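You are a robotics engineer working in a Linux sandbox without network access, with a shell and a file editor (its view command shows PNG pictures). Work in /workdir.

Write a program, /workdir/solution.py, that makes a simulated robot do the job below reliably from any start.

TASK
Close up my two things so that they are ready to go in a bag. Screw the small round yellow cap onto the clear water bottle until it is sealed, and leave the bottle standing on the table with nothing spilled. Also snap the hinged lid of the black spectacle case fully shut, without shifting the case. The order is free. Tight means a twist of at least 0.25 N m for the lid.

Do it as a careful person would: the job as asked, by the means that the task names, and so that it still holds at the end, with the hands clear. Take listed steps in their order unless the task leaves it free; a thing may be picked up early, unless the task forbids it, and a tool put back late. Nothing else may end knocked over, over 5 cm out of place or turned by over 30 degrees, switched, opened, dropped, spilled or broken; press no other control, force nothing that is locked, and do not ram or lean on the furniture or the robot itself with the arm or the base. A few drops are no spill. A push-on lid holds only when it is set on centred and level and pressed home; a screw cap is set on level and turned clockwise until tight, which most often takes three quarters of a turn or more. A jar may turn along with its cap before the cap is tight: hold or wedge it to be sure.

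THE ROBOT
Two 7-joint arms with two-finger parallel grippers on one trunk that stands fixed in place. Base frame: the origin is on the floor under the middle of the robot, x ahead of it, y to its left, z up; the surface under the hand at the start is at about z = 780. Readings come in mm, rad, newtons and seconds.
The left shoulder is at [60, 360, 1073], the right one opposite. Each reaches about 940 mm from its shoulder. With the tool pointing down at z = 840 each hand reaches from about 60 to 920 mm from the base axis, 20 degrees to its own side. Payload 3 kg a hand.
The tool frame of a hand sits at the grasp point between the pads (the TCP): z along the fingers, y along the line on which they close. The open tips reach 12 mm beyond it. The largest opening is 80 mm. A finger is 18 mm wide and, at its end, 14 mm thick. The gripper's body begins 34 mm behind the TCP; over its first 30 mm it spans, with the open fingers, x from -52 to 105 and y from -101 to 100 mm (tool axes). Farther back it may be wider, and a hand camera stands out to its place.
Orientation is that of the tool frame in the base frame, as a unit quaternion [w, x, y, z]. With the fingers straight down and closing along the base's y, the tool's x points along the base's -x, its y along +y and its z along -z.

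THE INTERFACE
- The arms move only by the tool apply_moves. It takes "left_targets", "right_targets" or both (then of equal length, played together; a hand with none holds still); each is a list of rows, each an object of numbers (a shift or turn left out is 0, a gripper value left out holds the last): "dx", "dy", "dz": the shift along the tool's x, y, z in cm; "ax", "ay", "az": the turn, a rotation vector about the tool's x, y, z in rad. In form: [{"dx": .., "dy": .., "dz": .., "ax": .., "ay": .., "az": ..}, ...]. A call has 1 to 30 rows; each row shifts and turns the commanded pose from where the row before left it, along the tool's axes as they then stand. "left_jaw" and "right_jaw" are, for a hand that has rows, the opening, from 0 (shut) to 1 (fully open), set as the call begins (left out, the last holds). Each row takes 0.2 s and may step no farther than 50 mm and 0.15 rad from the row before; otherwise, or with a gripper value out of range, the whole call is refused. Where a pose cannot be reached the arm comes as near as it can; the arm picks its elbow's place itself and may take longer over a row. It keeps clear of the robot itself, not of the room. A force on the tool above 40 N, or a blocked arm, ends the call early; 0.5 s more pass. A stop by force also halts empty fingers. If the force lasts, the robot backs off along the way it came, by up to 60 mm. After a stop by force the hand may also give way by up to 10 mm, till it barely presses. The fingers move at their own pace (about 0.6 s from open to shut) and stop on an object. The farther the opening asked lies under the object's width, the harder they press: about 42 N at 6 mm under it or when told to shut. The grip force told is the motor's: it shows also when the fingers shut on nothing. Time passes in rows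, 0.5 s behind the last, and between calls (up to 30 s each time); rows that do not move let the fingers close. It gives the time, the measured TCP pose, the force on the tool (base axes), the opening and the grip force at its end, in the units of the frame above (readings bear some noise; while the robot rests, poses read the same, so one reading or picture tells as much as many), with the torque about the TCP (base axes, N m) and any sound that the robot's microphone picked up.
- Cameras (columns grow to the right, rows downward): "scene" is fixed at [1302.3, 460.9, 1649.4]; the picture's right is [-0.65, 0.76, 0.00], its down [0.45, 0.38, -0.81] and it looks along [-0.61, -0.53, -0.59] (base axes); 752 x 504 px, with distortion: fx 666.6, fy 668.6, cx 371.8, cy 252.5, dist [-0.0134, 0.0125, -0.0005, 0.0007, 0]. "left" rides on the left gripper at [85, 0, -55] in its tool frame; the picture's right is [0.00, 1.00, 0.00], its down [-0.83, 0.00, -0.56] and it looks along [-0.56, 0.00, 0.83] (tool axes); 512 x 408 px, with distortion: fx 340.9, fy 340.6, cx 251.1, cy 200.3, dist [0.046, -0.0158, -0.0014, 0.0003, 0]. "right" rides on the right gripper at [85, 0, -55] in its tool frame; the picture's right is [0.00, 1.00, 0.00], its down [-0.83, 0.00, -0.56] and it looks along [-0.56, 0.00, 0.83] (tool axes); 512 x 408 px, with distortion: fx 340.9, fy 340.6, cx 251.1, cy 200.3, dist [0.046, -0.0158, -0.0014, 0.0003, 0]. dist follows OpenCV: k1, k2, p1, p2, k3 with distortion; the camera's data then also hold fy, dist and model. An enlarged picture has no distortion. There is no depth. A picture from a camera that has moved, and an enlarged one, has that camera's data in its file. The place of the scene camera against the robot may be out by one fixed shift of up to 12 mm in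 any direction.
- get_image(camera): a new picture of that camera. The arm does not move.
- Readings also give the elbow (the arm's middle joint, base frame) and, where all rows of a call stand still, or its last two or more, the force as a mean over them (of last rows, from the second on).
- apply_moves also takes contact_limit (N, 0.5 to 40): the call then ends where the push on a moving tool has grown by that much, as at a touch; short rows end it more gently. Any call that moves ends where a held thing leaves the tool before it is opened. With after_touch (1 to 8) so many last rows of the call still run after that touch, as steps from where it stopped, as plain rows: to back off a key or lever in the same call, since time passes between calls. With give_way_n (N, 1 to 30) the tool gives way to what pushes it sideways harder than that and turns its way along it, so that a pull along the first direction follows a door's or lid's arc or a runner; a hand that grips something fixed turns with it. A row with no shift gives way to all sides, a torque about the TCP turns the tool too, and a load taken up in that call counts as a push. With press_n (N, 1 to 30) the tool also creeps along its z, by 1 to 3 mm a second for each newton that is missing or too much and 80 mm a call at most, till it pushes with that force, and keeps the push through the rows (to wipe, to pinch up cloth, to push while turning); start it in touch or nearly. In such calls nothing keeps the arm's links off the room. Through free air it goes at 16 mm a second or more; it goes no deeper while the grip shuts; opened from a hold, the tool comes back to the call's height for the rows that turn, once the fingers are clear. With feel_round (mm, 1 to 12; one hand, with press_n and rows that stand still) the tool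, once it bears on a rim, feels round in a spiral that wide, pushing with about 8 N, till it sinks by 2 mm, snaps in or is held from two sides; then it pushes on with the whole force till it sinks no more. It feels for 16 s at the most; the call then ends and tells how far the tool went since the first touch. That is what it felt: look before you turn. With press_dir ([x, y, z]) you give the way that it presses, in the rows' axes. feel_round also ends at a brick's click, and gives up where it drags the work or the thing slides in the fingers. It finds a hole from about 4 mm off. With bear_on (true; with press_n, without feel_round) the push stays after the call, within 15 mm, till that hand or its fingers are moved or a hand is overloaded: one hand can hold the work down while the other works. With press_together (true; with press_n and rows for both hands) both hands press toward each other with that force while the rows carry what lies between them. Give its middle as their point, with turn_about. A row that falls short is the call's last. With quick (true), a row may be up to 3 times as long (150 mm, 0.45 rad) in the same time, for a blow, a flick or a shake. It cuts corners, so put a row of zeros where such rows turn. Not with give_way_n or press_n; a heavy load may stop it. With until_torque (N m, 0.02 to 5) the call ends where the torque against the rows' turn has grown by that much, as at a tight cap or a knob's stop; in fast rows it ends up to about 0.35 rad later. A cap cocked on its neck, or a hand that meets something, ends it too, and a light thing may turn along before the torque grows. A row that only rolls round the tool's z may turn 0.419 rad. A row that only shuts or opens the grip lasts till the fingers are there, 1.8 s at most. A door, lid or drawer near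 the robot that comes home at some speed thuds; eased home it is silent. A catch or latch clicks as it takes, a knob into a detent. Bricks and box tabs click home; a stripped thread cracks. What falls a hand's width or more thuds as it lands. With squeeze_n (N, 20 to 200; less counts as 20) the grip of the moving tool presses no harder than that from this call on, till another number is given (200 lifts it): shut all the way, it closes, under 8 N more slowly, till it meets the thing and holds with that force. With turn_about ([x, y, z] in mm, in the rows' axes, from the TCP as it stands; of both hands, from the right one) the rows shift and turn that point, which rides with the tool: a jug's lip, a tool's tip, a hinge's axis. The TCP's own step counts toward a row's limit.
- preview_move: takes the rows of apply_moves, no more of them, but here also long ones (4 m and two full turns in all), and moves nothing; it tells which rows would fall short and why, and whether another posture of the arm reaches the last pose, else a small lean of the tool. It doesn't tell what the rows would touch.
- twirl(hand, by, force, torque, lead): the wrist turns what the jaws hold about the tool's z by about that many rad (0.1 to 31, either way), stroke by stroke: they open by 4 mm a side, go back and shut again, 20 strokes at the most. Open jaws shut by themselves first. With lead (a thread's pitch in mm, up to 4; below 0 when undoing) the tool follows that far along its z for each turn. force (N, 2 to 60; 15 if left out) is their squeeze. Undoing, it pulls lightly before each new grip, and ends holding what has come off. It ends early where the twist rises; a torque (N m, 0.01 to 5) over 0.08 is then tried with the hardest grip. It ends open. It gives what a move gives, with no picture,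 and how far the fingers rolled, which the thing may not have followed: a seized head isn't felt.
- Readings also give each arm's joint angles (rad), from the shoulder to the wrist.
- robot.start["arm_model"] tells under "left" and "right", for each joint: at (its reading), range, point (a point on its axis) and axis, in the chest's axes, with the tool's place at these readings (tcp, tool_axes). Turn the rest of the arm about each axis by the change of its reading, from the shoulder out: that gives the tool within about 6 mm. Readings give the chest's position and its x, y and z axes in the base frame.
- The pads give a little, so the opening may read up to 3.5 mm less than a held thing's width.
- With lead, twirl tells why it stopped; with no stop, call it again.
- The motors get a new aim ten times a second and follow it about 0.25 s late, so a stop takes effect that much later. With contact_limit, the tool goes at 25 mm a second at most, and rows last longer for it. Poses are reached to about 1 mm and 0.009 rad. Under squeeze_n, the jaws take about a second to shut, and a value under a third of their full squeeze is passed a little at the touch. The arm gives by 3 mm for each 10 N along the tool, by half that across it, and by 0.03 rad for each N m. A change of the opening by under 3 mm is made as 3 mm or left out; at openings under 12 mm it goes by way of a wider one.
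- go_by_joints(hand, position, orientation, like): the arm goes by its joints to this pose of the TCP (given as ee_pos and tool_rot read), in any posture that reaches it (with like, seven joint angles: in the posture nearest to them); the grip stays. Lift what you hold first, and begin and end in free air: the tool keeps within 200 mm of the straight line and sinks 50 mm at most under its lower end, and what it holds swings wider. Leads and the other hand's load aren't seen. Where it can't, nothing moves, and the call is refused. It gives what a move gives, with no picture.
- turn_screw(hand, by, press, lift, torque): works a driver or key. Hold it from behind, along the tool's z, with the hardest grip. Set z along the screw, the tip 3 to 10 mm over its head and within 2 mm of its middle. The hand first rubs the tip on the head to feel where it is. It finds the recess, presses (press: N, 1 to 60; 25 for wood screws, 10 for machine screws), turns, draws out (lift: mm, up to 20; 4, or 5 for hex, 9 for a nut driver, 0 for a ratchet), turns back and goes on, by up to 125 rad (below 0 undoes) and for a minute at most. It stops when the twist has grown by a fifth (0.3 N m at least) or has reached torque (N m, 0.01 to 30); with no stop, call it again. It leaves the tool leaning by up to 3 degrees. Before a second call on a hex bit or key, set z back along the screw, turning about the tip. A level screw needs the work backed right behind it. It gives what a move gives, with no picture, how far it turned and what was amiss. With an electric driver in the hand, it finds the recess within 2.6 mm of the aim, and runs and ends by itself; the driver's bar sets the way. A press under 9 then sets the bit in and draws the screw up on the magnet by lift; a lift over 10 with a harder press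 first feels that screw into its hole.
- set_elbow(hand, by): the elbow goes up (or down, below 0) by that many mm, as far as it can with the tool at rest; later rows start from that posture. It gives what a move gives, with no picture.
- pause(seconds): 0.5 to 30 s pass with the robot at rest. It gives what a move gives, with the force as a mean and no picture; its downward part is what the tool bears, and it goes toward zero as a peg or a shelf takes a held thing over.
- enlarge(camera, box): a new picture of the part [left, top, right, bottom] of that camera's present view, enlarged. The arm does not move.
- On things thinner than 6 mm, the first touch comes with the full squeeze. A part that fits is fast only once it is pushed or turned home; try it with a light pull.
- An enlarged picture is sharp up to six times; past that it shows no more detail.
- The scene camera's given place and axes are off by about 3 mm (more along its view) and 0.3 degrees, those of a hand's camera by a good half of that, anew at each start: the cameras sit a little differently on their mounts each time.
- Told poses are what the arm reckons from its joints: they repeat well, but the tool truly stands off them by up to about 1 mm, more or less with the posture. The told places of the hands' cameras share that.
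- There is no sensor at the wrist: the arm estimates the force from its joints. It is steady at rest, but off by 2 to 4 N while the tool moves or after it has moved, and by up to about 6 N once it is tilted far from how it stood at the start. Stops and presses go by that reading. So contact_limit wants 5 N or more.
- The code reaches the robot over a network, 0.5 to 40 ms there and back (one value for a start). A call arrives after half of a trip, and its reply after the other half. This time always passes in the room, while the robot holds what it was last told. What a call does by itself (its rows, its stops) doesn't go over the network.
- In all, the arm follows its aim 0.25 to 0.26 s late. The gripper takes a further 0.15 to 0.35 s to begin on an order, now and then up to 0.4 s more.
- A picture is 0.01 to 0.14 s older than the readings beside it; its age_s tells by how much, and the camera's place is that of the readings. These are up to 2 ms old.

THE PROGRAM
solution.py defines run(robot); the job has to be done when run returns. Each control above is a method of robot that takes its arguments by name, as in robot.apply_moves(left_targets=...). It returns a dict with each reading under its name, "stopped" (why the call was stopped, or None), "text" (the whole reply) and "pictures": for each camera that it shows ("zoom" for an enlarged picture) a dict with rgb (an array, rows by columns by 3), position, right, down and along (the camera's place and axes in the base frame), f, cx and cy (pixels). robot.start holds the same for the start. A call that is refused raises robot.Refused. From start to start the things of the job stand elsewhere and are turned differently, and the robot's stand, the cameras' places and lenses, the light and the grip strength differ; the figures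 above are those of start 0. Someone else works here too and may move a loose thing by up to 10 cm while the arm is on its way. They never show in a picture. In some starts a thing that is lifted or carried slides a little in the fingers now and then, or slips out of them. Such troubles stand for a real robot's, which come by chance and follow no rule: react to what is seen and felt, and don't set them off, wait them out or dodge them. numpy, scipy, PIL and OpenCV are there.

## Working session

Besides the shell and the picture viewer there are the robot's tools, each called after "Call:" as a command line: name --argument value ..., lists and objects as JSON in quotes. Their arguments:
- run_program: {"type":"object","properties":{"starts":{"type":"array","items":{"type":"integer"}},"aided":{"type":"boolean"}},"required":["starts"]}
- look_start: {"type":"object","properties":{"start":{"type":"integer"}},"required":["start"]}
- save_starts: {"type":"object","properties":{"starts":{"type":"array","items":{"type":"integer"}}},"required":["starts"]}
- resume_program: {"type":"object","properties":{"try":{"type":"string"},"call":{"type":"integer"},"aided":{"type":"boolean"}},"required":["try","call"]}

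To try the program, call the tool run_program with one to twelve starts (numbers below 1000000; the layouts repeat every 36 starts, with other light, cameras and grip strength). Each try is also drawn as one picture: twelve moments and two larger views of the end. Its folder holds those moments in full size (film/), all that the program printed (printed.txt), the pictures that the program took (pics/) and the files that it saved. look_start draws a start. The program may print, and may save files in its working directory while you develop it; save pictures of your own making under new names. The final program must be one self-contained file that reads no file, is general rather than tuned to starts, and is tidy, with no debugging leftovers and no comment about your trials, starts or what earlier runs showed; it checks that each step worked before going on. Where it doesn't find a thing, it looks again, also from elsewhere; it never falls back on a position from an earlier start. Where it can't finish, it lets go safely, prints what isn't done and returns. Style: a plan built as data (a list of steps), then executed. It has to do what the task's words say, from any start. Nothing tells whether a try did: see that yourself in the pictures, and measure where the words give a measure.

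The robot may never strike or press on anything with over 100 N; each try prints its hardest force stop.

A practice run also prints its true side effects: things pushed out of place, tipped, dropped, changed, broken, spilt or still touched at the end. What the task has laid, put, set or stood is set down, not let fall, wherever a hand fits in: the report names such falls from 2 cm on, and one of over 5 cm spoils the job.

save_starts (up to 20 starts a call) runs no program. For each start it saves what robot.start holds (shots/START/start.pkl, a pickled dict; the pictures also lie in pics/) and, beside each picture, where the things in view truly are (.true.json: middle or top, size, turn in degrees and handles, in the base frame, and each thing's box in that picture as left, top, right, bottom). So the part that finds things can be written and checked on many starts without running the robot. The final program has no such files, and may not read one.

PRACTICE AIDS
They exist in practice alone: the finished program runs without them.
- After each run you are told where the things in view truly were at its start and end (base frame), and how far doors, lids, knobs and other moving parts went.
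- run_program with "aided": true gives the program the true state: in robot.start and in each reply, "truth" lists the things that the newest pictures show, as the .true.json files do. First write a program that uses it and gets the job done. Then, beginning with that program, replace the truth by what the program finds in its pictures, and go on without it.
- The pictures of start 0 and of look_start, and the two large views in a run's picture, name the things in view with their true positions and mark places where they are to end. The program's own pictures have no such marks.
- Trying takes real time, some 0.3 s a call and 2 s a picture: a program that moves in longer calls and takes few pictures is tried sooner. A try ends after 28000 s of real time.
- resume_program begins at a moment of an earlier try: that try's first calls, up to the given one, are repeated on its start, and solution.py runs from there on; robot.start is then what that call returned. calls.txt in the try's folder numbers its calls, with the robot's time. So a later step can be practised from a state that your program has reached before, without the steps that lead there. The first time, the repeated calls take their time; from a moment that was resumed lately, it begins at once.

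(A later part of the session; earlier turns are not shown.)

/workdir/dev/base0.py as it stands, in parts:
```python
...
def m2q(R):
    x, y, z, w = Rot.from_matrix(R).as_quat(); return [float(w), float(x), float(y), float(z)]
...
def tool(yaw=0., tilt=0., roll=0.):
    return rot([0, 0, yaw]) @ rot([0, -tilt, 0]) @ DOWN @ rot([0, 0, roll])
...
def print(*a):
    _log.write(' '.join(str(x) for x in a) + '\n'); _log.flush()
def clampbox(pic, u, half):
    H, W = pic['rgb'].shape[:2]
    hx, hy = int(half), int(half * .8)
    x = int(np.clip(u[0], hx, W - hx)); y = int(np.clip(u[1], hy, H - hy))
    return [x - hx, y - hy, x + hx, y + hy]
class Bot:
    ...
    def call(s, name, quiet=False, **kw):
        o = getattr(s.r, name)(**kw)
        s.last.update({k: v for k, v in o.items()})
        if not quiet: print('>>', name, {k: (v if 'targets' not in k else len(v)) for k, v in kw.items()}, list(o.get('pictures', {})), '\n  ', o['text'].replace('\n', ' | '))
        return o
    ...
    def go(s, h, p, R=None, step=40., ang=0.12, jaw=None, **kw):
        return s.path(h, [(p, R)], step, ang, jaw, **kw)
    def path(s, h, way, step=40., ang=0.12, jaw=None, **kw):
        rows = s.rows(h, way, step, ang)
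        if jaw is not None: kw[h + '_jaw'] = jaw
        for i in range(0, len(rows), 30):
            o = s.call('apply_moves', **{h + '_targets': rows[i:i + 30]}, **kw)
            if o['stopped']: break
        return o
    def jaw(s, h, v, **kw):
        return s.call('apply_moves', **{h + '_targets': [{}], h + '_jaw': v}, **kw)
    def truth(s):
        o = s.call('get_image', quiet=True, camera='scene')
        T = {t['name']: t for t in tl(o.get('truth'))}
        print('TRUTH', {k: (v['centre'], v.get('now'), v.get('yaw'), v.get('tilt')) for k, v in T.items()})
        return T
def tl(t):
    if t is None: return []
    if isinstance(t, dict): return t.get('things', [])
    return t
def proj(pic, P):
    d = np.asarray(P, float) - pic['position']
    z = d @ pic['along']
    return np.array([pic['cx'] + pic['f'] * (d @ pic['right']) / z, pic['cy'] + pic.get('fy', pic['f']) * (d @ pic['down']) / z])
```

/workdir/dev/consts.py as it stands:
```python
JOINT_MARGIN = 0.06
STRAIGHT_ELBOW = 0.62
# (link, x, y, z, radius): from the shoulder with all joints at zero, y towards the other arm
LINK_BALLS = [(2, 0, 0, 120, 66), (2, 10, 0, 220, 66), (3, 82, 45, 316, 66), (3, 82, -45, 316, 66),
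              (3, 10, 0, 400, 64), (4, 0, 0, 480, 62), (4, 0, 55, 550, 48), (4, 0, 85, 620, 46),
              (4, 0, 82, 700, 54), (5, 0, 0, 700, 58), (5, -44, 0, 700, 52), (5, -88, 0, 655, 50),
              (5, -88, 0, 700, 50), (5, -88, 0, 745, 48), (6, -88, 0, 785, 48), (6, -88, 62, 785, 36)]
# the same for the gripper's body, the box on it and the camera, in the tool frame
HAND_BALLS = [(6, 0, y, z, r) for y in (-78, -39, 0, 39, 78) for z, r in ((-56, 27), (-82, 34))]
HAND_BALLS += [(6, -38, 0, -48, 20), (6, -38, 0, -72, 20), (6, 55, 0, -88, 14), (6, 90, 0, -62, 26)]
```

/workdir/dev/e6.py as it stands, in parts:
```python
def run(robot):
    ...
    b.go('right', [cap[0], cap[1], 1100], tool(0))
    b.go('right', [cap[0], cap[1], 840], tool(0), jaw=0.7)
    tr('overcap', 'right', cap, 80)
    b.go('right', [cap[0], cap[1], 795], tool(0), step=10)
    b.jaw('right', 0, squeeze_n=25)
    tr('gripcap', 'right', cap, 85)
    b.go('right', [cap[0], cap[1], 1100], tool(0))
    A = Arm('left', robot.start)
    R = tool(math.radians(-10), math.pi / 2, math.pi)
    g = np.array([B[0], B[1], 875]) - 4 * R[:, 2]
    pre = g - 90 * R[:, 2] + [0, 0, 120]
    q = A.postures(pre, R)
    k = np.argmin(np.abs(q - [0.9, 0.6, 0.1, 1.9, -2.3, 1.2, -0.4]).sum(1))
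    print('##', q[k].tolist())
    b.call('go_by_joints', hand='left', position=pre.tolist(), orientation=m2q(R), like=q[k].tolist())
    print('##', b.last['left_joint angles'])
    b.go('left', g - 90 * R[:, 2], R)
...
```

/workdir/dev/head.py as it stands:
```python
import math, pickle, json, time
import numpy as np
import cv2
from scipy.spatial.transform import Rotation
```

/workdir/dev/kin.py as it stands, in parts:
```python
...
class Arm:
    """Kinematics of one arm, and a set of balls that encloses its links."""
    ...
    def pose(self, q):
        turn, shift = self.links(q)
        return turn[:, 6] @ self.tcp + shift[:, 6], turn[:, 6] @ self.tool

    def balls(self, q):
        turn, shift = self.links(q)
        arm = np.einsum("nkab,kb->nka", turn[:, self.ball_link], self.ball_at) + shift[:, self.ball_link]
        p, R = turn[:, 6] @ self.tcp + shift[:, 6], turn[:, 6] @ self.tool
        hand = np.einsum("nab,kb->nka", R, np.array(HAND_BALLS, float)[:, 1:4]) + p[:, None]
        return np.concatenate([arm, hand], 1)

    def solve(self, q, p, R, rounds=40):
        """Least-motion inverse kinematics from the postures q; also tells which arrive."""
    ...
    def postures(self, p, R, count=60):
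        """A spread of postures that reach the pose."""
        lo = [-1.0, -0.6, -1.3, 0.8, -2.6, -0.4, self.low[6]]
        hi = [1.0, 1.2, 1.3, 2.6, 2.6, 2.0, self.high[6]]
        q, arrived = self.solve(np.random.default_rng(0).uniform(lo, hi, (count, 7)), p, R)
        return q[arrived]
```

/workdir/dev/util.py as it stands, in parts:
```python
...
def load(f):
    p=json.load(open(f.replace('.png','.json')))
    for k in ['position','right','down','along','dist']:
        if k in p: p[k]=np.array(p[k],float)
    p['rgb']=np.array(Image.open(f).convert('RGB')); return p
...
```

View /workdir/m0.png

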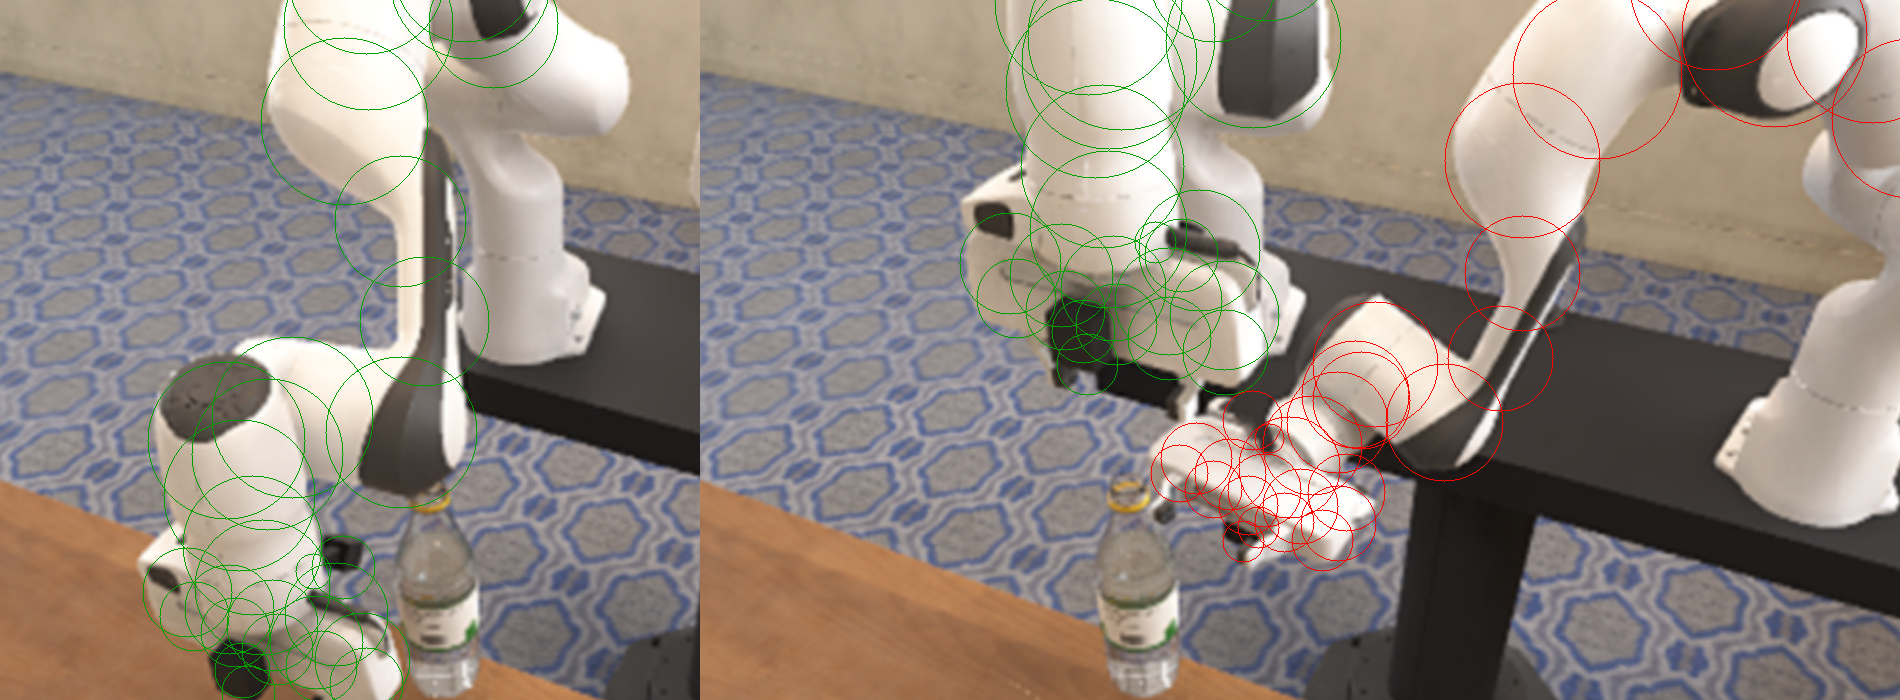

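```bash
cd /workdir; sed -i 's/(6, -88, 62, 785, 36)/(6, -122, -48, 785, 36)/' dev/consts.py; cat > dev/lay.py <<'E'
import json,glob,numpy as np,pickle
def layout(n):
    T={}
    for f in glob.glob(f'/workdir/shots/{n}/pics/*.true.json'):
        t=json.load(open(f)); t=t['things'] if isinstance(t,dict) else t
        for x in t: T[x['name']]=x
    return T
if __name__=='__main__':
  for n in range(36):
    T=layout(n); g=lambda k:np.array(T[k]['centre'][:2]) if k in T else np.array([np.nan]*2)
    c,l,b=g('spectacle case'),g('lid'),g('water bottle')
    print(n,c,l,b,'dcap %.0f'%np.linalg.norm(l-b),'R %.0f L %.0f'%(np.linalg.norm(b-[60,-360]),np.linalg.norm(b-[60,360])))
E
python dev/lay.py
```

```text
0 [690.  44.] [nan nan] [ 740. -298.] dcap nan R 683 L 946
1 [nan nan] [791. -50.] [865. -58.] dcap 74 R 860 L 907
2 [nan nan] [nan nan] [905. -88.] dcap nan R 888 L 956
3 [nan nan] [ 556. -150.] [811. 118.] dcap 370 R 890 L 789
4 [nan nan] [ 740. -216.] [874.  -7.] dcap 248 R 887 L 893
5 [690. 299.] [690.  49.] [872. 143.] dcap 205 R 955 L 840
6 [nan nan] [nan nan] [856. -35.] dcap nan R 860 L 889
7 [nan nan] [790.  11.] [790. 130.] dcap 119 R 879 L 765
8 [nan nan] [740.   8.] [942. 115.] dcap 229 R 1002 L 915
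9 [690. 266.] [690.  16.] [616.  81.] dcap 98 R 710 L 622
10 [nan nan] [ 740. -148.] [ 649. -143.] dcap 91 R 628 L 775
11 [nan nan] [nan nan] [708.  29.] dcap nan R 756 L 728
12 [740.   7.] [ 740. -243.] [ 810. -200.] dcap 82 R 767 L 936
13 [782. 200.] [782. -50.] [905.   9.] dcap 136 R 922 L 915
14 [nan nan] [690. -99.] [848. 118.] dcap 268 R 922 L 824
15 [690. 100.] [ 690. -150.] [839. -18.] dcap 199 R 851 L 866
16 [nan nan] [690. -27.] [621.  82.] dcap 129 R 714 L 626
17 [nan nan] [nan nan] [943. 171.] dcap nan R 1030 L 903
18 [740. 187.] [740. -63.] [ 776. -205.] dcap 146 R 733 L 912
19 [nan nan] [ 690. -163.] [885. 117.] dcap 341 R 953 L 860
20 [690. 314.] [nan nan] [626.  56.] dcap nan R 702 L 642
21 [nan nan] [nan nan] [ 705. -121.] dcap nan R 688 L 805
22 [690. 247.] [nan nan] [795.  17.] dcap nan R 826 L 811
23 [740.  19.] [ 740. -231.] [ 631. -152.] dcap 135 R 608 L 767
24 [nan nan] [690. 102.] [749.  25.] dcap 97 R 789 L 766
25 [nan nan] [690.  56.] [775. -43.] dcap 130 R 782 L 821
26 [nan nan] [ 653. -100.] [811. 105.] dcap 259 R 883 L 793
27 [nan nan] [nan nan] [848. -52.] dcap nan R 846 L 889
28 [778. 150.] [nan nan] [702.  -6.] dcap nan R 733 L 739
29 [nan nan] [ 540. -115.] [865. -19.] dcap 339 R 874 L 890
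30 [599. 200.] [599. -50.] [813. -21.] dcap 216 R 826 L 844
31 [nan nan] [nan nan] [ 841. -160.] dcap nan R 806 L 938
32 [690.  31.] [ 690. -219.] [880. -14.] dcap 280 R 890 L 901
33 [690. 224.] [nan nan] [600.   6.] dcap nan R 652 L 646
34 [nan nan] [nan nan] [632.  37.] dcap nan R 696 L 657
35 [740. 260.] [nan nan] [843. -95.] dcap nan R 827 L 906
```

```bash
cd /workdir; cat tab.py; ls shots/0/pics; head -c 700 shots/0/pics/000_scene.true.json; echo; python tab.py | head -40 | cut -c1-200
```

```text
import pickle,json,numpy as np
from PIL import Image
for i in range(36):
    s=pickle.load(open(f'shots/{i}/start.pkl','rb'))
    T={}
    for c in ['scene','left','right']:
        for t in json.load(open(f'shots/{i}/pics/000_{c}.true.json'))['things']: T[t['name']]=t
    print(i,'L',s['left_ee_pos'],'R',s['right_ee_pos'],'chest',s['chest position'],'cam',s['pictures']['scene']['position'], s['arm_model']['left']['point'][0])
    for n,t in T.items():
        print('    ',{k:v for k,v in t.items() if k not in('box','moves','tilt')})
for k in range(4):
    im=Image.new('RGB',(752*3,504*3))
    for j in range(9):
        s=pickle.load(open(f'shots/{k*9+j}/start.pkl','rb'))
        im.paste(Image.fromarray(s['pictures']['scene']['rgb']),(752*(j%3),504*(j//3)))
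    im.save(f'm{k}.png')
000_left.json
000_left.png
000_left.true.json
000_right.json
000_right.png
000_right.true.json
000_scene.json
000_scene.png
000_scene.true.json
{"time_s": 0.0, "things": [{"name": "water bottle", "centre": [740.0, -298.0, 886.0], "size": [64.0, 64.0, 213.0], "yaw": -172.0, "tilt": 0, "foot_top_z": [780.0, 993.0], "box": [234, 237, 277, 344]}, {"name": "spectacle case lid", "centre": [765.0, 44.0, 848.0], "handles": [[762.0, 44.0, 898.0]], "moves": "turns", "axis": [0.0, 1.0, 0.0], "pivot": [741.0, 44.0, 801.0], "now": 100.0, "shut_open": [0.0, 100.0], "box": [356, 365, 444, 446]}, {"name": "spectacle case", "centre": [690.0, 44.0, 790.0], "size": [165.0, 100.0, 21.0], "yaw": -90.0, "tilt": 0, "foot_top_z": [780.0, 801.0], "box": [386, 368, 474, 444]}]}
0 L [652.4, 165.5, 1137.0] R [536.7, -401.5, 1170.8] chest [0.1, 0.1, 1073.0] cam [1302.3  460.9 1649.4] [60.0, 360.0, 0.0]
     {'name': 'water bottle', 'centre': [740.0, -298.0, 886.0], 'size': [64.0, 64.0, 213.0], 'yaw': -172.0, 'foot_top_z': [780.0, 993.0]}
     {'name': 'spectacle case lid', 'centre': [765.0, 44.0, 848.0], 'handles': [[762.0, 44.0, 898.0]], 'axis': [0.0, 1.0, 0.0], 'pivot': [741.0, 44.0, 801.0], 'now': 100.0, 'shut_open': [0.0, 100.0]}
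     {'name': 'spectacle case', 'centre': [690.0, 44.0, 790.0], 'size': [165.0, 100.0, 21.0], 'yaw': -90.0, 'foot_top_z': [780.0, 801.0]}
1 L [520.1, 232.6, 1174.7] R [536.2, -148.3, 1129.3] chest [-0.0, 0.1, 1073.1] cam [ 552.4 -647.3 1877.3] [60.0, 360.0, 0.0]
     {'name': 'water bottle', 'centre': [865.0, -58.0, 886.0], 'size': [64.0, 64.0, 213.0], 'yaw': -62.0, 'foot_top_z': [780.0, 993.0]}
     {'name': 'spectacle case lid', 'centre': [866.0, 200.0, 848.0], 'handles': [[863.0, 200.0, 898.0]], 'axis': [0.0, 1.0, 0.0], 'pivot': [842.0, 200.0, 801.0], 'now': 100.0, 'shut_open': [0.0, 100.0
     {'name': 'lid', 'centre': [791.0, -50.0, 786.0], 'size': [32.0, 32.0, 13.0], 'yaw': -90.0, 'foot_top_z': [780.0, 793.0]}
2 L [453.1, 339.1, 1171.9] R [473.0, -108.3, 1231.2] chest [0.1, -0.1, 1073.0] cam [ 372.8  624.4 1583.9] [60.0, 360.0, 0.0]
     {'name': 'water bottle', 'centre': [905.0, -88.0, 886.0], 'size': [64.0, 64.0, 213.0], 'yaw': -102.0, 'foot_top_z': [780.0, 993.0]}
     {'name': 'spectacle case lid', 'centre': [765.0, 283.0, 848.0], 'handles': [[762.0, 283.0, 898.0]], 'axis': [0.0, 1.0, 0.0], 'pivot': [741.0, 283.0, 801.0], 'now': 100.0, 'shut_open': [0.0, 100.0
3 L [474.3, 228.3, 1215.8] R [571.6, -214.7, 1212.6] chest [-0.0, 0.2, 1073.1] cam [ -34.6  736.3 1681.5] [60.0, 360.0, 0.0]
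     {'name': 'water bottle', 'centre': [811.0, 118.0, 886.0], 'size': [64.0, 64.0, 213.0], 'yaw': -82.0, 'foot_top_z': [780.0, 993.0]}
     {'name': 'spectacle case lid', 'centre': [631.0, 100.0, 848.0], 'handles': [[628.0, 100.0, 898.0]], 'axis': [0.0, 1.0, 0.0], 'pivot': [607.0, 100.0, 801.0], 'now': 100.0, 'shut_open': [0.0, 100.0
     {'name': 'spray bottle trigger', 'centre': [917.0, -216.0, 1005.0], 'handles': [[915.0, -209.0, 1000.0]], 'axis': [-0.94, -0.34, 0.0], 'pivot': [919.0, -220.0, 1028.0], 'now': -0.0, 'shut_open': 
     {'name': 'lid', 'centre': [556.0, -150.0, 786.0], 'size': [32.0, 32.0, 13.0], 'yaw': -90.0, 'foot_top_z': [780.0, 793.0]}
     {'name': 'kitchen scale tare button', 'centre': [644.0, -375.0, 799.0], 'handles': [[644.0, -375.0, 801.0]], 'axis': [0.0, 0.0, -1.0], 'now': -0.0, 'shut_open': [0.0, 2.0]}
4 L [495.1, 252.1, 1207.9] R [629.2, -302.4, 1172.8] chest [-0.2, 0.0, 1073.1] cam [1274.   -40.9 1584. ] [60.0, 360.0, 0.0]
     {'name': 'water bottle', 'centre': [874.0, -7.0, 886.0], 'size': [64.0, 64.0, 213.0], 'yaw': 93.0, 'foot_top_z': [780.0, 993.0]}
     {'name': 'spectacle case lid', 'centre': [815.0, 34.0, 848.0], 'handles': [[812.0, 34.0, 898.0]], 'axis': [0.0, 1.0, 0.0], 'pivot': [791.0, 34.0, 801.0], 'now': 100.0, 'shut_open': [0.0, 100.0]}
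     {'name': 'lid', 'centre': [740.0, -216.0, 786.0], 'size': [32.0, 32.0, 13.0], 'yaw': -90.0, 'foot_top_z': [780.0, 793.0]}
5 L [561.7, 400.0, 1150.2] R [552.6, -89.0, 1171.9] chest [-0.1, -0.1, 1072.9] cam [1069.3  252.1 1645.3] [60.0, 360.0, 0.0]
     {'name': 'water bottle', 'centre': [872.0, 143.0, 886.0], 'size': [64.0, 64.0, 213.0], 'yaw': 133.0, 'foot_top_z': [780.0, 993.0]}
     {'name': 'spectacle case lid', 'centre': [765.0, 299.0, 848.0], 'handles': [[762.0, 299.0, 898.0]], 'axis': [0.0, 1.0, 0.0], 'pivot': [741.0, 299.0, 801.0], 'now': 100.0, 'shut_open': [0.0, 100.0
     {'name': 'spectacle case', 'centre': [690.0, 299.0, 790.0], 'size': [165.0, 100.0, 21.0], 'yaw': -90.0, 'foot_top_z': [780.0, 801.0]}
     {'name': 'lid', 'centre': [690.0, 49.0, 786.0], 'size': [32.0, 32.0, 13.0], 'yaw': -90.0, 'foot_top_z': [780.0, 793.0]}
6 L [598.0, 283.1, 1219.3] R [496.7, -156.4, 1196.1] chest [-0.0, 0.0, 1073.0] cam [1085.8  564.1 1421.3] [60.0, 360.0, 0.0]
     {'name': 'water bottle', 'centre': [856.0, -35.0, 886.0], 'size': [64.0, 64.0, 213.0], 'yaw': 135.0, 'foot_top_z': [780.0, 993.0]}
     {'name': 'spectacle case lid', 'centre': [804.0, 200.0, 848.0], 'handles': [[801.0, 200.0, 898.0]], 'axis': [0.0, 1.0, 0.0], 'pivot': [780.0, 200.0, 801.0], 'now': 100.0, 'shut_open': [0.0, 100.0
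7 L [566.5, 397.0, 1180.7] R [630.6, -137.7, 1138.3] chest [0.0, 0.0, 1072.8] cam [1326.4  445.7 1889.2] [60.0, 360.0, 0.0]
     {'name': 'water bottle', 'centre': [790.0, 130.0, 886.0], 'size': [64.0, 64.0, 213.0], 'yaw': -177.0, 'foot_top_z': [780.0, 993.0]}
     {'name': 'spectacle case lid', 'centre': [865.0, 261.0, 848.0], 'handles': [[862.0, 261.0, 898.0]], 'axis': [0.0, 1.0, 0.0], 'pivot': [841.0, 261.0, 801.0], 'now': 100.0, 'shut_open': [0.0, 100.0
     {'name': 'lid', 'centre': [790.0, 11.0, 786.0], 'size': [32.0, 32.0, 13.0], 'yaw': -90.0, 'foot_top_z': [780.0, 793.0]}
8 L [505.2, 351.1, 1219.5] R [535.8, -106.8, 1148.3] chest [0.1, 0.0, 1072.9] cam [ 514.1  677.6 1577. ] [60.0, 360.0, 0.0]
     {'name': 'water bottle', 'centre': [942.0, 115.0, 886.0], 'size': [64.0, 64.0, 213.0], 'yaw': -141.0, 'foot_top_z': [780.0, 993.0]}
     {'name': 'spectacle case lid', 'centre': [815.0, 258.0, 848.0], 'handles': [[812.0, 258.0, 898.0]], 'axis': [0.0, 1.0, 0.0], 'pivot': [791.0, 258.0, 801.0], 'now': 100.0, 'shut_open': [0.0, 100.0
     {'name': 'lid', 'centre': [740.0, 8.0, 786.0], 'size': [32.0, 32.0, 13.0], 'yaw': -90.0, 'foot_top_z': [780.0, 793.0]}
9 L [508.0, 327.9, 1189.3] R [595.3, -57.4, 1181.9] chest [-0.0, 0.1, 1072.9] cam [ 146.3  520.5 1524.3] [60.0, 360.0, 0.0]
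     {'name': 'water bottle', 'centre': [616.0, 81.0, 886.0], 'size': [64.0, 64.0, 213.0], 'yaw': -115.0, 'foot_top_z': [780.0, 993.0]}
     {'name': 'spectacle case lid', 'centre': [765.0, 266.0, 848.0], 'handles': [[762.0, 266.0, 898.0]], 'axis': [0.0, 1.0, 0.0], 'pivot': [741.0, 266.0, 801.0], 'now': 100.0, 'shut_open': [0.0, 100.0Traceback (most recent call last):
  File "/workdir/tab.py", line 10, in <module>
    print('    ',{k:v for k,v in t.items() if k not in('box','moves','tilt')})
    ~~~~~^^^^^^^^^^^^^^^^^^^^^^^^^^^^^^^^^^^^^^^^^^^^^^^^^^^^^^^^^^^^^^^^^^^^^
BrokenPipeError: [Errno 32] Broken pipe
```

```bash
cd /workdir; cat > dev/lay.py <<'E'
import json,glob,numpy as np,pickle
def layout(n):
    T={}
    for f in glob.glob(f'/workdir/shots/{n%36}/pics/*.true.json'):
        for x in json.load(open(f))['things']: T[x['name']]=x
    if 'spectacle case lid' in T: c=np.array(T['spectacle case lid']['pivot'][:2])-[51,0]
    elif 'spectacle case' in T: c=np.array(T['spectacle case']['centre'][:2])
    else: c=np.array(T['lid']['centre'][:2])+[0,250]
    return c, c-[0,250], np.array(T['water bottle']['centre'][:2]), T
if __name__=='__main__':
  for n in range(36):
    c,l,b,T=layout(n)
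    print(n,c,l,b,'dcap %.0f'%np.linalg.norm(l-b),'R %.0f L %.0f'%(np.linalg.norm(b-[60,-360]),np.linalg.norm(b-[60,360])))
E
python dev/lay.py
sed -e 's/b.go(.right., \[cap\[0\], cap\[1\], \([0-9]*\)\], tool(0)/b.go("right", [cap[0], cap[1], \1], tool(2.13)/' -e 's/math.radians(-10)/math.radians(-25)/' dev/e6.py > dev/e7.py; cd dev; cat head.py base0.py consts.py kin.py e7.py > ../solution.py; grep -n "2.13" e7.py
```

```text
0 [690.  44.] [ 690. -206.] [ 740. -298.] dcap 105 R 683 L 946
1 [791. 200.] [791. -50.] [865. -58.] dcap 74 R 860 L 907
2 [690. 283.] [690.  33.] [905. -88.] dcap 247 R 888 L 956
3 [556. 100.] [ 556. -150.] [811. 118.] dcap 370 R 890 L 789
4 [740.  34.] [ 740. -216.] [874.  -7.] dcap 248 R 887 L 893
5 [690. 299.] [690.  49.] [872. 143.] dcap 205 R 955 L 840
6 [729. 200.] [729. -50.] [856. -35.] dcap 128 R 860 L 889
7 [790. 261.] [790.  11.] [790. 130.] dcap 119 R 879 L 765
8 [740. 258.] [740.   8.] [942. 115.] dcap 229 R 1002 L 915
9 [690. 266.] [690.  16.] [616.  81.] dcap 98 R 710 L 622
10 [740. 102.] [ 740. -148.] [ 649. -143.] dcap 91 R 628 L 775
11 [705. 200.] [705. -50.] [708.  29.] dcap 79 R 756 L 728
12 [740.   7.] [ 740. -243.] [ 810. -200.] dcap 82 R 767 L 936
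13 [782. 200.] [782. -50.] [905.   9.] dcap 136 R 922 L 915
14 [690. 151.] [690. -99.] [848. 118.] dcap 268 R 922 L 824
15 [690. 100.] [ 690. -150.] [839. -18.] dcap 199 R 851 L 866
16 [690. 223.] [690. -27.] [621.  82.] dcap 129 R 714 L 626
17 [790. 220.] [790. -30.] [943. 171.] dcap 253 R 1030 L 903
18 [740. 187.] [740. -63.] [ 776. -205.] dcap 146 R 733 L 912
19 [690.  87.] [ 690. -163.] [885. 117.] dcap 341 R 953 L 860
20 [690. 314.] [690.  64.] [626.  56.] dcap 64 R 702 L 642
21 [740. 245.] [740.  -5.] [ 705. -121.] dcap 121 R 688 L 805
22 [690. 247.] [690.  -3.] [795.  17.] dcap 107 R 826 L 811
23 [740.  19.] [ 740. -231.] [ 631. -152.] dcap 135 R 608 L 767
24 [690. 352.] [690. 102.] [749.  25.] dcap 97 R 789 L 766
25 [690. 306.] [690.  56.] [775. -43.] dcap 130 R 782 L 821
26 [653. 150.] [ 653. -100.] [811. 105.] dcap 259 R 883 L 793
27 [706. 200.] [706. -50.] [848. -52.] dcap 142 R 846 L 889
28 [778. 150.] [ 778. -100.] [702.  -6.] dcap 121 R 733 L 739
29 [540. 135.] [ 540. -115.] [865. -19.] dcap 339 R 874 L 890
30 [599. 200.] [599. -50.] [813. -21.] dcap 216 R 826 L 844
31 [740. 185.] [740. -65.] [ 841. -160.] dcap 139 R 806 L 938
32 [690.  31.] [ 690. -219.] [880. -14.] dcap 280 R 890 L 901
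33 [690. 224.] [690. -26.] [600.   6.] dcap 96 R 652 L 646
34 [740. 251.] [740.   1.] [632.  37.] dcap 114 R 696 L 657
35 [740. 260.] [740.  10.] [843. -95.] dcap 147 R 827 L 906
10:    b.go("right", [cap[0], cap[1], 1100], tool(2.13))
11:    b.go("right", [cap[0], cap[1], 840], tool(2.13), jaw=0.7)
13:    b.go("right", [cap[0], cap[1], 795], tool(2.13), step=10)
16:    b.go("right", [cap[0], cap[1], 1100], tool(2.13))
```

Call:
run_program --starts '[16]' --aided true

```text
start 16: the program crashed; ended at 12 s after 10 calls; force stops 0; side effects: water/cap is still touched; picture: runs/011_start16/film.png
truly, at the start (base frame, mm): water bottle middle [621.0, 82.0, 886.0], turned -86.0 degrees; spectacle case lid middle [765.0, 223.0, 848.0], turned to 100.0 degrees (shut 0.0, open 100.0); lid middle [690.0, -27.0, 786.0], turned -90.0 degrees
truly, at the end (base frame, mm): water bottle middle [621.0, 82.0, 886.0], turned -86.0 degrees; spectacle case lid middle [765.0, 223.0, 848.0], turned to 100.0 degrees (shut 0.0, open 100.0); lid middle [690.0, -27.0, 1092.0], turned -90.0 degrees; spectacle case middle [690.0, 223.0, 790.0], turned -90.0 degrees; kitchen scale tare button middle [844.0, -325.0, 799.0], slid to -0.0 (shut 0.0, open 2.0)
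truly, parts that move: spectacle case lid turns from 0 (shut) to 100 (open) degrees: 100 at the start, 100 to 100 on the way, 100 at the end; middle table drawer slides from 0 (shut) to 330 (open) mm: 0 at the start, 0 to 0 on the way, 0 at the end; kitchen scale tare button slides from 0 (shut) to 2 (open) mm: -0 at the start, -0 to -0 on the way, -0 at the end; poetry book cover turns from 0 (shut) to 180 (open) degrees: -0 at the start, -0 to -0 on the way, -0 at the end; left table drawer slides from 0 (shut) to 330 (open) mm: 0 at the start, 0 to 0 on the way, 0 at the end
Traceback (most recent call last):
  File "solution.py", line 179, in run
    k = np.argmin(np.abs(q - [0.9, 0.6, 0.1, 1.9, -2.3, 1.2, -0.4]).sum(1))
ValueError: attempt to get argmin of an empty sequence
```

```bash
cd /workdir; cat > dev/lib.py <<'E'
import sys,os; sys.path.insert(0,'/workdir/dev')
_cwd=os.getcwd(); os.chdir('/tmp')
for f in ['head','base0','consts','kin']: exec(open(f'/workdir/dev/{f}.py').read())
del print
os.chdir(_cwd)
E
cat > /tmp/map.py <<'E'
exec(open('/workdir/dev/lib.py').read())
s=pickle.load(open('/workdir/shots/23/start.pkl','rb'))
A=Arm('left',s)
for x in (560,620,680,740):
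  for y in (-200,-100,0,100):
    out=[]
    for yaw in range(-120,31,15):
        R=tool(math.radians(yaw),math.pi/2,math.pi); g=np.array([x,y,885.])
        q=A.postures(g,R)
        if len(q):
            q2,ok=A.solve(q,g-70*R[:,2],R); q=q[ok]; q2=q2[ok]
        if len(q):
            low=np.minimum((A.balls(q)[...,2]-A.ball_radius)[:,:16].min(1),(A.balls(q2)[...,2]-A.ball_radius)[:,:16].min(1))
            m=np.minimum(np.minimum(q-A.low,A.high-q).min(1),np.minimum(q2-A.low,A.high-q2).min(1))
            k=np.argmax(np.minimum(m,0.35)+np.minimum(low-780,50)/100)
            out.append('%4d:%3.0f/%.2f/%+.1f'%(yaw,low[k]-780,m[k],q[k,4]))
    print(x,y,' '.join(out))
E
python /tmp/map.py
```

```text
560 -200 -120: 35/0.62/+1.9 -105: 35/0.80/+1.7  -90: 35/0.74/+1.8  -75: 35/0.41/+2.5  -60: 35/0.32/+2.5  -45: 35/0.09/-2.8  -30: 35/0.36/-2.5  -15: 35/0.74/-2.1    0: 35/0.84/-1.8   15: 35/0.73/-1.6   30: 35/0.53/-1.4
560 -100 -120: 35/0.76/+1.3 -105: 35/0.93/+1.8  -90: 35/0.83/+2.0  -75: 35/0.43/+2.4  -60: 35/0.44/+2.4  -45: 35/0.15/+2.7  -30: 35/0.30/-2.6  -15: 35/0.70/-2.2    0: 35/0.67/-2.2   15: 35/0.93/-1.7   30: 35/0.75/-1.9
560 0 -120: 35/0.81/+1.5 -105: 35/0.98/+1.5  -90: 35/0.66/+1.3  -75: 35/0.39/+2.5  -60: 35/0.50/+2.4  -45: 35/0.31/+2.6  -30: 35/0.14/-2.7  -15: 35/0.40/-2.5    0: 35/0.67/-2.1   15: 35/0.84/-2.0   30: 35/0.98/-1.5
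560 100 -120: 35/0.83/+1.0 -105: 35/0.98/+1.5  -90: 35/0.88/+1.7  -75: 35/0.64/+2.1  -60: 35/0.44/+1.9  -45: 35/0.37/+2.5  -30: 35/0.22/+2.6  -15: 35/0.34/-2.5    0: 35/0.37/-2.5   15: 35/0.56/-2.3   30: 35/0.79/-1.9
620 -200 -120: 35/0.40/+1.4 -105: 35/0.66/+1.7  -90: 35/0.56/+2.3  -75: 35/0.67/+2.0  -60: 35/0.38/+2.5  -45: 35/0.08/+2.8  -30: 35/0.38/-2.5  -15: 35/0.59/-2.3    0: 35/0.62/-2.2   15: 35/0.63/-2.0   30: 30/0.40/-1.6
620 -100 -120: 35/0.52/+1.8 -105: 35/0.77/+1.5  -90: 35/0.76/+1.6  -75: 35/0.48/+2.4  -60: 35/0.44/+2.4  -45: 35/0.19/+2.7  -30: 35/0.19/-2.7  -15: 35/0.51/-2.2    0: 35/0.44/-2.4   15: 35/0.84/-1.7   30: 35/0.73/-1.4
620 0 -120: 35/0.64/+1.5 -105: 35/0.86/+1.6  -90: 35/0.99/+1.8  -75: 35/0.60/+2.3  -60: 35/0.38/+2.5  -45: 35/0.35/+2.5  -30: 35/0.07/+2.8  -15: 35/0.42/-2.4    0: 35/0.64/-2.2   15: 35/0.67/-2.2   30: 35/0.95/-1.7
620 100 -120: 35/0.68/+1.2 -105: 35/0.85/+1.2  -90: 35/1.03/+1.7  -75: 35/0.84/+2.0  -60: 35/0.68/+2.1  -45: 35/0.49/+2.4  -30: 35/0.21/+2.7  -15: 35/0.24/-2.6    0: 35/0.52/-2.3   15: 35/0.73/-2.0   30: 35/0.91/-1.9
680 -200 -105: 35/0.38/+1.3  -90: 35/0.62/+1.9  -75: 35/0.66/+2.0  -60: 35/0.45/+2.4  -45: 35/0.15/+2.7  -30: 35/0.37/-2.4  -15: 35/0.37/-2.5    0: 35/0.67/-2.2   15: 35/0.37/-1.2
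680 -100 -105: 35/0.43/+0.9  -90: 35/0.77/+1.8  -75: 35/0.71/+1.8  -60: 35/0.54/+2.2  -45: 35/0.28/+2.6  -30: 35/0.14/-2.7  -15: 35/0.54/-2.2    0: 35/0.57/-2.3   15: 35/0.74/-1.7   30: 35/0.65/-1.7
680 0 -120: 35/0.35/+1.5 -105: 35/0.71/+1.5  -90: 35/0.86/+1.7  -75: 35/0.36/+1.2  -60: 35/0.74/+2.1  -45: 35/0.35/+2.5  -30: 33/0.10/+2.8  -15: 35/0.37/-2.5    0: 35/0.63/-2.2   15: 35/0.60/-2.3   30: 35/0.84/-1.9
680 100 -120: 35/0.39/+1.2 -105: 35/0.64/+1.8  -90: 35/0.90/+1.6  -75: 35/0.55/+1.3  -60: 35/0.64/+2.2  -45: 35/0.47/+2.4  -30: 35/0.23/+2.6  -15: 35/0.18/-2.7    0: 35/0.48/-2.4   15: 35/0.83/-2.0   30: 35/0.99/-1.9
740 -200  -90: 35/0.33/+1.9  -75: 35/0.37/+1.5  -60: 35/0.39/+2.0  -45: 35/0.21/+2.6  -30: 35/0.29/-2.5  -15: 35/0.50/-2.1    0: 35/0.45/-2.4
740 -100 -105: 35/0.31/+1.6  -90: 35/0.50/+1.4  -75: 35/0.70/+2.2  -60: 35/0.66/+2.2  -45: 35/0.34/+2.5  -30: 35/0.09/-2.8  -15: 35/0.46/-2.4    0: 35/0.72/-2.1   15: 35/0.63/-1.7   30: 35/0.48/-1.9
740 0 -105: 35/0.40/+2.0  -90: 35/0.71/+1.7  -75: 35/0.59/+2.3  -60: 35/0.77/+2.1  -45: 35/0.44/+2.4  -30: 35/0.14/+2.7  -15: 35/0.33/-2.5    0: 35/0.63/-2.2   15: 35/0.84/-2.0   30: 35/0.70/-1.5
740 100 -105: 35/0.48/+1.6  -90: 35/0.70/+1.3  -75: 35/0.67/+1.4  -60: 35/0.40/+2.5  -45: 35/0.61/+2.3  -30: 35/0.28/+2.6  -15: 35/0.19/-2.7    0: 35/0.44/-2.4   15: 35/0.40/-2.5   30: 35/0.90/-1.9
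```

```bash
cd /workdir/dev; cat > e7.py <<'E'
def run(robot):
    b = Bot(robot)
    T = b.truth()
    B = np.array(T['water bottle']['centre']); cap = np.array(T['lid']['centre'])
    def tr(tag, cam='right', P=None, half=45):
        o = b.call('get_image', quiet=True, camera=cam); pic = o['pictures'][cam]
        if P is not None: b.call('enlarge', quiet=True, camera=cam, box=clampbox(pic, proj(pic, P), half))
        TT = {t['name']: t for t in tl(o.get('truth'))}
        print('##', tag, {k: (v['centre'], v.get('yaw'), v.get('tilt')) for k, v in TT.items() if k in ('lid', 'water bottle')}, 'w', b.last['left_width'], b.last['right_width'], 'gf', b.last['left_grip_force'], b.last['right_grip_force'], 'F', b.last['right_ft_force'], 'T', b.last['right_torque'], 'tcp', b.pose('right')[0])
    b.go('right', [cap[0], cap[1], 1100], tool(2.13))
    b.go('right', [cap[0], cap[1], 840], tool(2.13), jaw=0.7)
    tr('overcap', 'right', cap, 80)
    b.go('right', [cap[0], cap[1], 795], tool(2.13), step=10)
    b.jaw('right', 0, squeeze_n=25)
    tr('gripcap', 'right', cap, 85)
    b.go('right', [cap[0], cap[1], 1100], tool(2.13))
    b.go('right', [B[0], B[1] - 200, 1100], tool(0.8))
    A = Arm('left', robot.start)
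    R = tool(math.radians(-75), math.pi / 2, math.pi)
    g = np.array([B[0], B[1], 885]) - 4 * R[:, 2]
    pre = g - 70 * R[:, 2] + [0, 0, 100]
    q = A.postures(pre, R)
    k = np.argmin(np.abs(q - [0.3, 0.6, 0.1, 2.1, 2.0, 1.2, -0.4])[:, :6].sum(1))
    print('##', q[k].tolist())
    b.call('go_by_joints', hand='left', position=pre.tolist(), orientation=m2q(R), like=q[k].tolist())
    print('##', b.last['left_joint angles'])
    b.go('left', g - 70 * R[:, 2], R)
    tr('pre', 'left')
    b.go('left', g, R, step=15)
    b.jaw('left', 0, squeeze_n=25)
    tr('held', 'left')
    Y = 0.8
    b.go('right', [B[0], B[1], 1060], tool(Y))
    b.go('right', [B[0], B[1], 1025], tool(Y), step=10)
    b.go('right', [B[0], B[1], 1025], tool(Y), step=10)
    tr('overneck', 'right', [B[0], B[1], 1000], 120)
    tr('overneck', 'left', [B[0], B[1], 1000], 80)
    tr('overneck', 'scene')
    b.go('right', [B[0], B[1], 1010], tool(Y), step=5)
    b.call('apply_moves', right_targets=[{}] * 10, press_n=8)
    tr('pressed', 'right', [B[0], B[1], 990], 100)
    tr('pressed', 'left', [B[0], B[1], 990], 80)
    for i in range(3):
        o = b.call('twirl', hand='right', by=3.0, force=20, torque=0.45, lead=3)
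        print('##', [l for l in o['text'].split('\n') if not l.startswith(('left_', 'right_', 'chest'))])
        tr('twirled', 'right', [B[0], B[1], 990], 100)
        tr('twirled', 'left', [B[0], B[1], 990], 80)
    b.go('right', [B[0], B[1], 1080], None, jaw=1)
    b.jaw('left', 1)
    b.go('left', g - 70 * R[:, 2], R, step=15)
    tr('end', 'left', [B[0], B[1], 980], 60)
E
cat head.py base0.py consts.py kin.py e7.py > ../solution.py
```

```text
(no output)
```

Call:
run_program --starts '[16]' --aided true

```text
start 16: the program ran to its end; ended at 90 s after 51 calls; force stops 0; side effects: none; picture: runs/012_start16/film.png
truly, at the start (base frame, mm): water bottle middle [621.0, 82.0, 886.0], turned -86.0 degrees; spectacle case lid middle [765.0, 223.0, 848.0], turned to 100.0 degrees (shut 0.0, open 100.0); lid middle [690.0, -27.0, 786.0], turned -90.0 degrees
truly, at the end (base frame, mm): water bottle middle [621.0, 82.0, 886.0], turned -90.0 degrees; spectacle case lid middle [765.0, 223.0, 848.0], turned to 100.0 degrees (shut 0.0, open 100.0); lid middle [621.0, 82.0, 990.0], turned -77.0 degrees; spectacle case middle [690.0, 223.0, 790.0], turned -90.0 degrees; left table drawer middle [748.0, 395.0, 657.0], slid to 0.0 (shut 0.0, open 330.0); poetry book cover middle [930.0, 316.0, 811.0], turned to -0.0 degrees (shut 0.0, open 180.0); book middle [930.0, 312.0, 795.0], turned -90.0 degrees; middle table drawer middle [748.0, -125.0, 657.0], slid to 0.0 (shut 0.0, open 330.0)
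truly, parts that move: spectacle case lid turns from 0 (shut) to 100 (open) degrees: 100 at the start, 100 to 100 on the way, 100 at the end; middle table drawer slides from 0 (shut) to 330 (open) mm: 0 at the start, 0 to 0 on the way, 0 at the end; kitchen scale tare button slides from 0 (shut) to 2 (open) mm: -0 at the start, -0 to -0 on the way, -0 at the end; poetry book cover turns from 0 (shut) to 180 (open) degrees: -0 at the start, -0 to -0 on the way, -0 at the end; left table drawer slides from 0 (shut) to 330 (open) mm: 0 at the start, 0 to 0 on the way, 0 at the end
```

```bash
cd /workdir; d=$(ls -d runs/* | tail -1); echo $d; grep "##" $d/log.txt | cut -c1-330; ls $d/pics | grep png | tr '\n' ' '
```

```text
runs/012_start16
## overcap {'water bottle': ([621.0, 82.0, 886.0], -86.0, 0), 'lid': ([690.0, -27.0, 786.0], -90.0, 0)} w 80.1 56.1 gf 0.0 0.0 F [-0.1, 0.1, -0.5] T [-0.1, -0.04, -0.15] tcp [689.9 -26.5 840.9]
## gripcap {'water bottle': ([621.0, 82.0, 886.0], -86.0, 0), 'lid': ([690.0, -27.0, 787.0], -90.0, 0)} w 80.1 30.8 gf 0.1 23.7 F [0.4, 0.5, -0.1] T [-0.04, 0.04, -0.1] tcp [690.3 -27.2 793.6]
## [-0.05051501544291446, 0.31973403212527146, 0.09451730223193813, 2.279406261249337, 1.8162051348764396, 1.392094044542809, 0.5170727807197724]
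## [-0.019, 0.319, 0.063, 2.278, 1.819, 1.398, 0.52]
## pre {'water bottle': ([621.0, 82.0, 886.0], -86.0, 0), 'lid': ([621.0, -117.0, 1092.0], -166.0, 0)} w 80.1 30.8 gf 0.1 23.4 F [0.3, 0.4, -0.2] T [0.04, 0.11, -0.04] tcp [ 620.7 -117.5 1099. ]
## held {'water bottle': ([621.0, 82.0, 887.0], -86.0, 0), 'lid': ([621.0, -117.0, 1092.0], -166.0, 0)} w 55.9 30.8 gf 19.7 23.3 F [0.0, 0.5, -0.7] T [0.02, 0.07, -0.13] tcp [ 620.8 -117.4 1098.9]
## overneck {'water bottle': ([621.0, 82.0, 887.0], -86.0, 0), 'lid': ([622.0, 82.0, 1018.0], -162.0, 0)} w 53.5 30.6 gf 21.0 23.2 F [0.5, -0.2, -1.0] T [0.18, 0.02, -0.17] tcp [ 621.3   81.6 1024.9]
## overneck {'water bottle': ([621.0, 82.0, 887.0], -86.0, 0), 'lid': ([622.0, 82.0, 1018.0], -162.0, 0)} w 53.5 30.6 gf 21.0 23.2 F [0.5, -0.2, -1.0] T [0.18, 0.02, -0.17] tcp [ 621.3   81.6 1024.9]
## overneck {'water bottle': ([621.0, 82.0, 887.0], -86.0, 0), 'lid': ([622.0, 82.0, 1018.0], -162.0, 0)} w 53.5 30.6 gf 21.0 23.2 F [0.5, -0.2, -1.0] T [0.18, 0.02, -0.17] tcp [ 621.3   81.6 1024.9]
## pressed {'water bottle': ([621.0, 82.0, 887.0], -86.0, 0), 'lid': ([621.0, 82.0, 993.0], -163.0, 0)} w 53.5 30.6 gf 21.1 22.8 F [-0.3, -1.5, 8.1] T [0.06, 0.15, 0.02] tcp [ 620.8   82.4 1000.2]
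## pressed {'water bottle': ([621.0, 82.0, 887.0], -86.0, 0), 'lid': ([621.0, 82.0, 993.0], -163.0, 0)} w 53.5 30.6 gf 21.1 22.8 F [-0.3, -1.5, 8.1] T [0.06, 0.15, 0.02] tcp [ 620.8   82.4 1000.2]
## ['time_s: 47.2', 'fingers rolled: 3.002', 'strokes: 3']
## twirled {'water bottle': ([621.0, 82.0, 887.0], -86.0, 0), 'lid': ([621.0, 82.0, 991.0], 25.0, 0)} w 53.5 48.0 gf 21.1 0.1 F [0.0, -1.5, -0.4] T [0.09, -0.07, -0.06] tcp [620.8  82.8 999.2]
## twirled {'water bottle': ([621.0, 82.0, 887.0], -86.0, 0), 'lid': ([621.0, 82.0, 991.0], 25.0, 0)} w 53.5 48.0 gf 21.1 0.1 F [0.0, -1.5, -0.4] T [0.09, -0.07, -0.06] tcp [620.8  82.8 999.2]
## ['time_s: 72.6', 'fingers rolled: 1.588', 'strokes: 3', 'stopped: the twist at the wrist rose to the torque asked for']
## twirled {'water bottle': ([621.0, 82.0, 887.0], -90.0, 0), 'lid': ([621.0, 82.0, 990.0], -77.0, 0)} w 52.6 47.7 gf 22.5 0.1 F [0.7, 0.4, -0.4] T [0.02, 0.16, -0.16] tcp [621.5  82.9 997.5]
## twirled {'water bottle': ([621.0, 82.0, 887.0], -90.0, 0), 'lid': ([621.0, 82.0, 990.0], -77.0, 0)} w 52.6 47.7 gf 22.5 0.1 F [0.7, 0.4, -0.4] T [0.02, 0.16, -0.16] tcp [621.5  82.9 997.5]
## ['time_s: 86.1', 'fingers rolled: 0.017', 'strokes: 2', 'stopped: the twist at the wrist rose to the torque asked for']
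## twirled {'water bottle': ([621.0, 82.0, 887.0], -90.0, 0), 'lid': ([621.0, 82.0, 990.0], -77.0, 0)} w 52.6 47.1 gf 22.5 0.0 F [-0.1, 0.4, -0.5] T [-0.02, -0.02, -0.02] tcp [621.7  83.4 997.5]
## twirled {'water bottle': ([621.0, 82.0, 887.0], -90.0, 0), 'lid': ([621.0, 82.0, 990.0], -77.0, 0)} w 52.6 47.1 gf 22.5 0.0 F [-0.1, 0.4, -0.5] T [-0.02, -0.02, -0.02] tcp [621.7  83.4 997.5]
## end {'water bottle': ([621.0, 82.0, 886.0], -90.0, 0), 'lid': ([621.0, 82.0, 990.0], -77.0, 0)} w 79.6 80.1 gf 0.0 0.0 F [-0.6, 0.0, -0.2] T [-0.02, -0.02, -0.11] tcp [ 620.5   81.7 1080.2]
000_left.png 000_right.png 000_scene.png 001_scene.png 005_right.png 006_zoom.png 009_right.png 010_zoom.png 017_left.png 020_left.png 025_right.png 026_zoom.png 027_left.png 028_zoom.png 029_scene.png 032_right.png 033_zoom.png 034_left.png 035_zoom.png 038_right.png 039_zoom.png 040_left.png 041_zoom.png 044_right.png 045_zoom.png 046_left.png 047_zoom.png 050_right.png 051_zoom.png 052_left.png 053_zoom.png 057_left.png 058_zoom.png 
```

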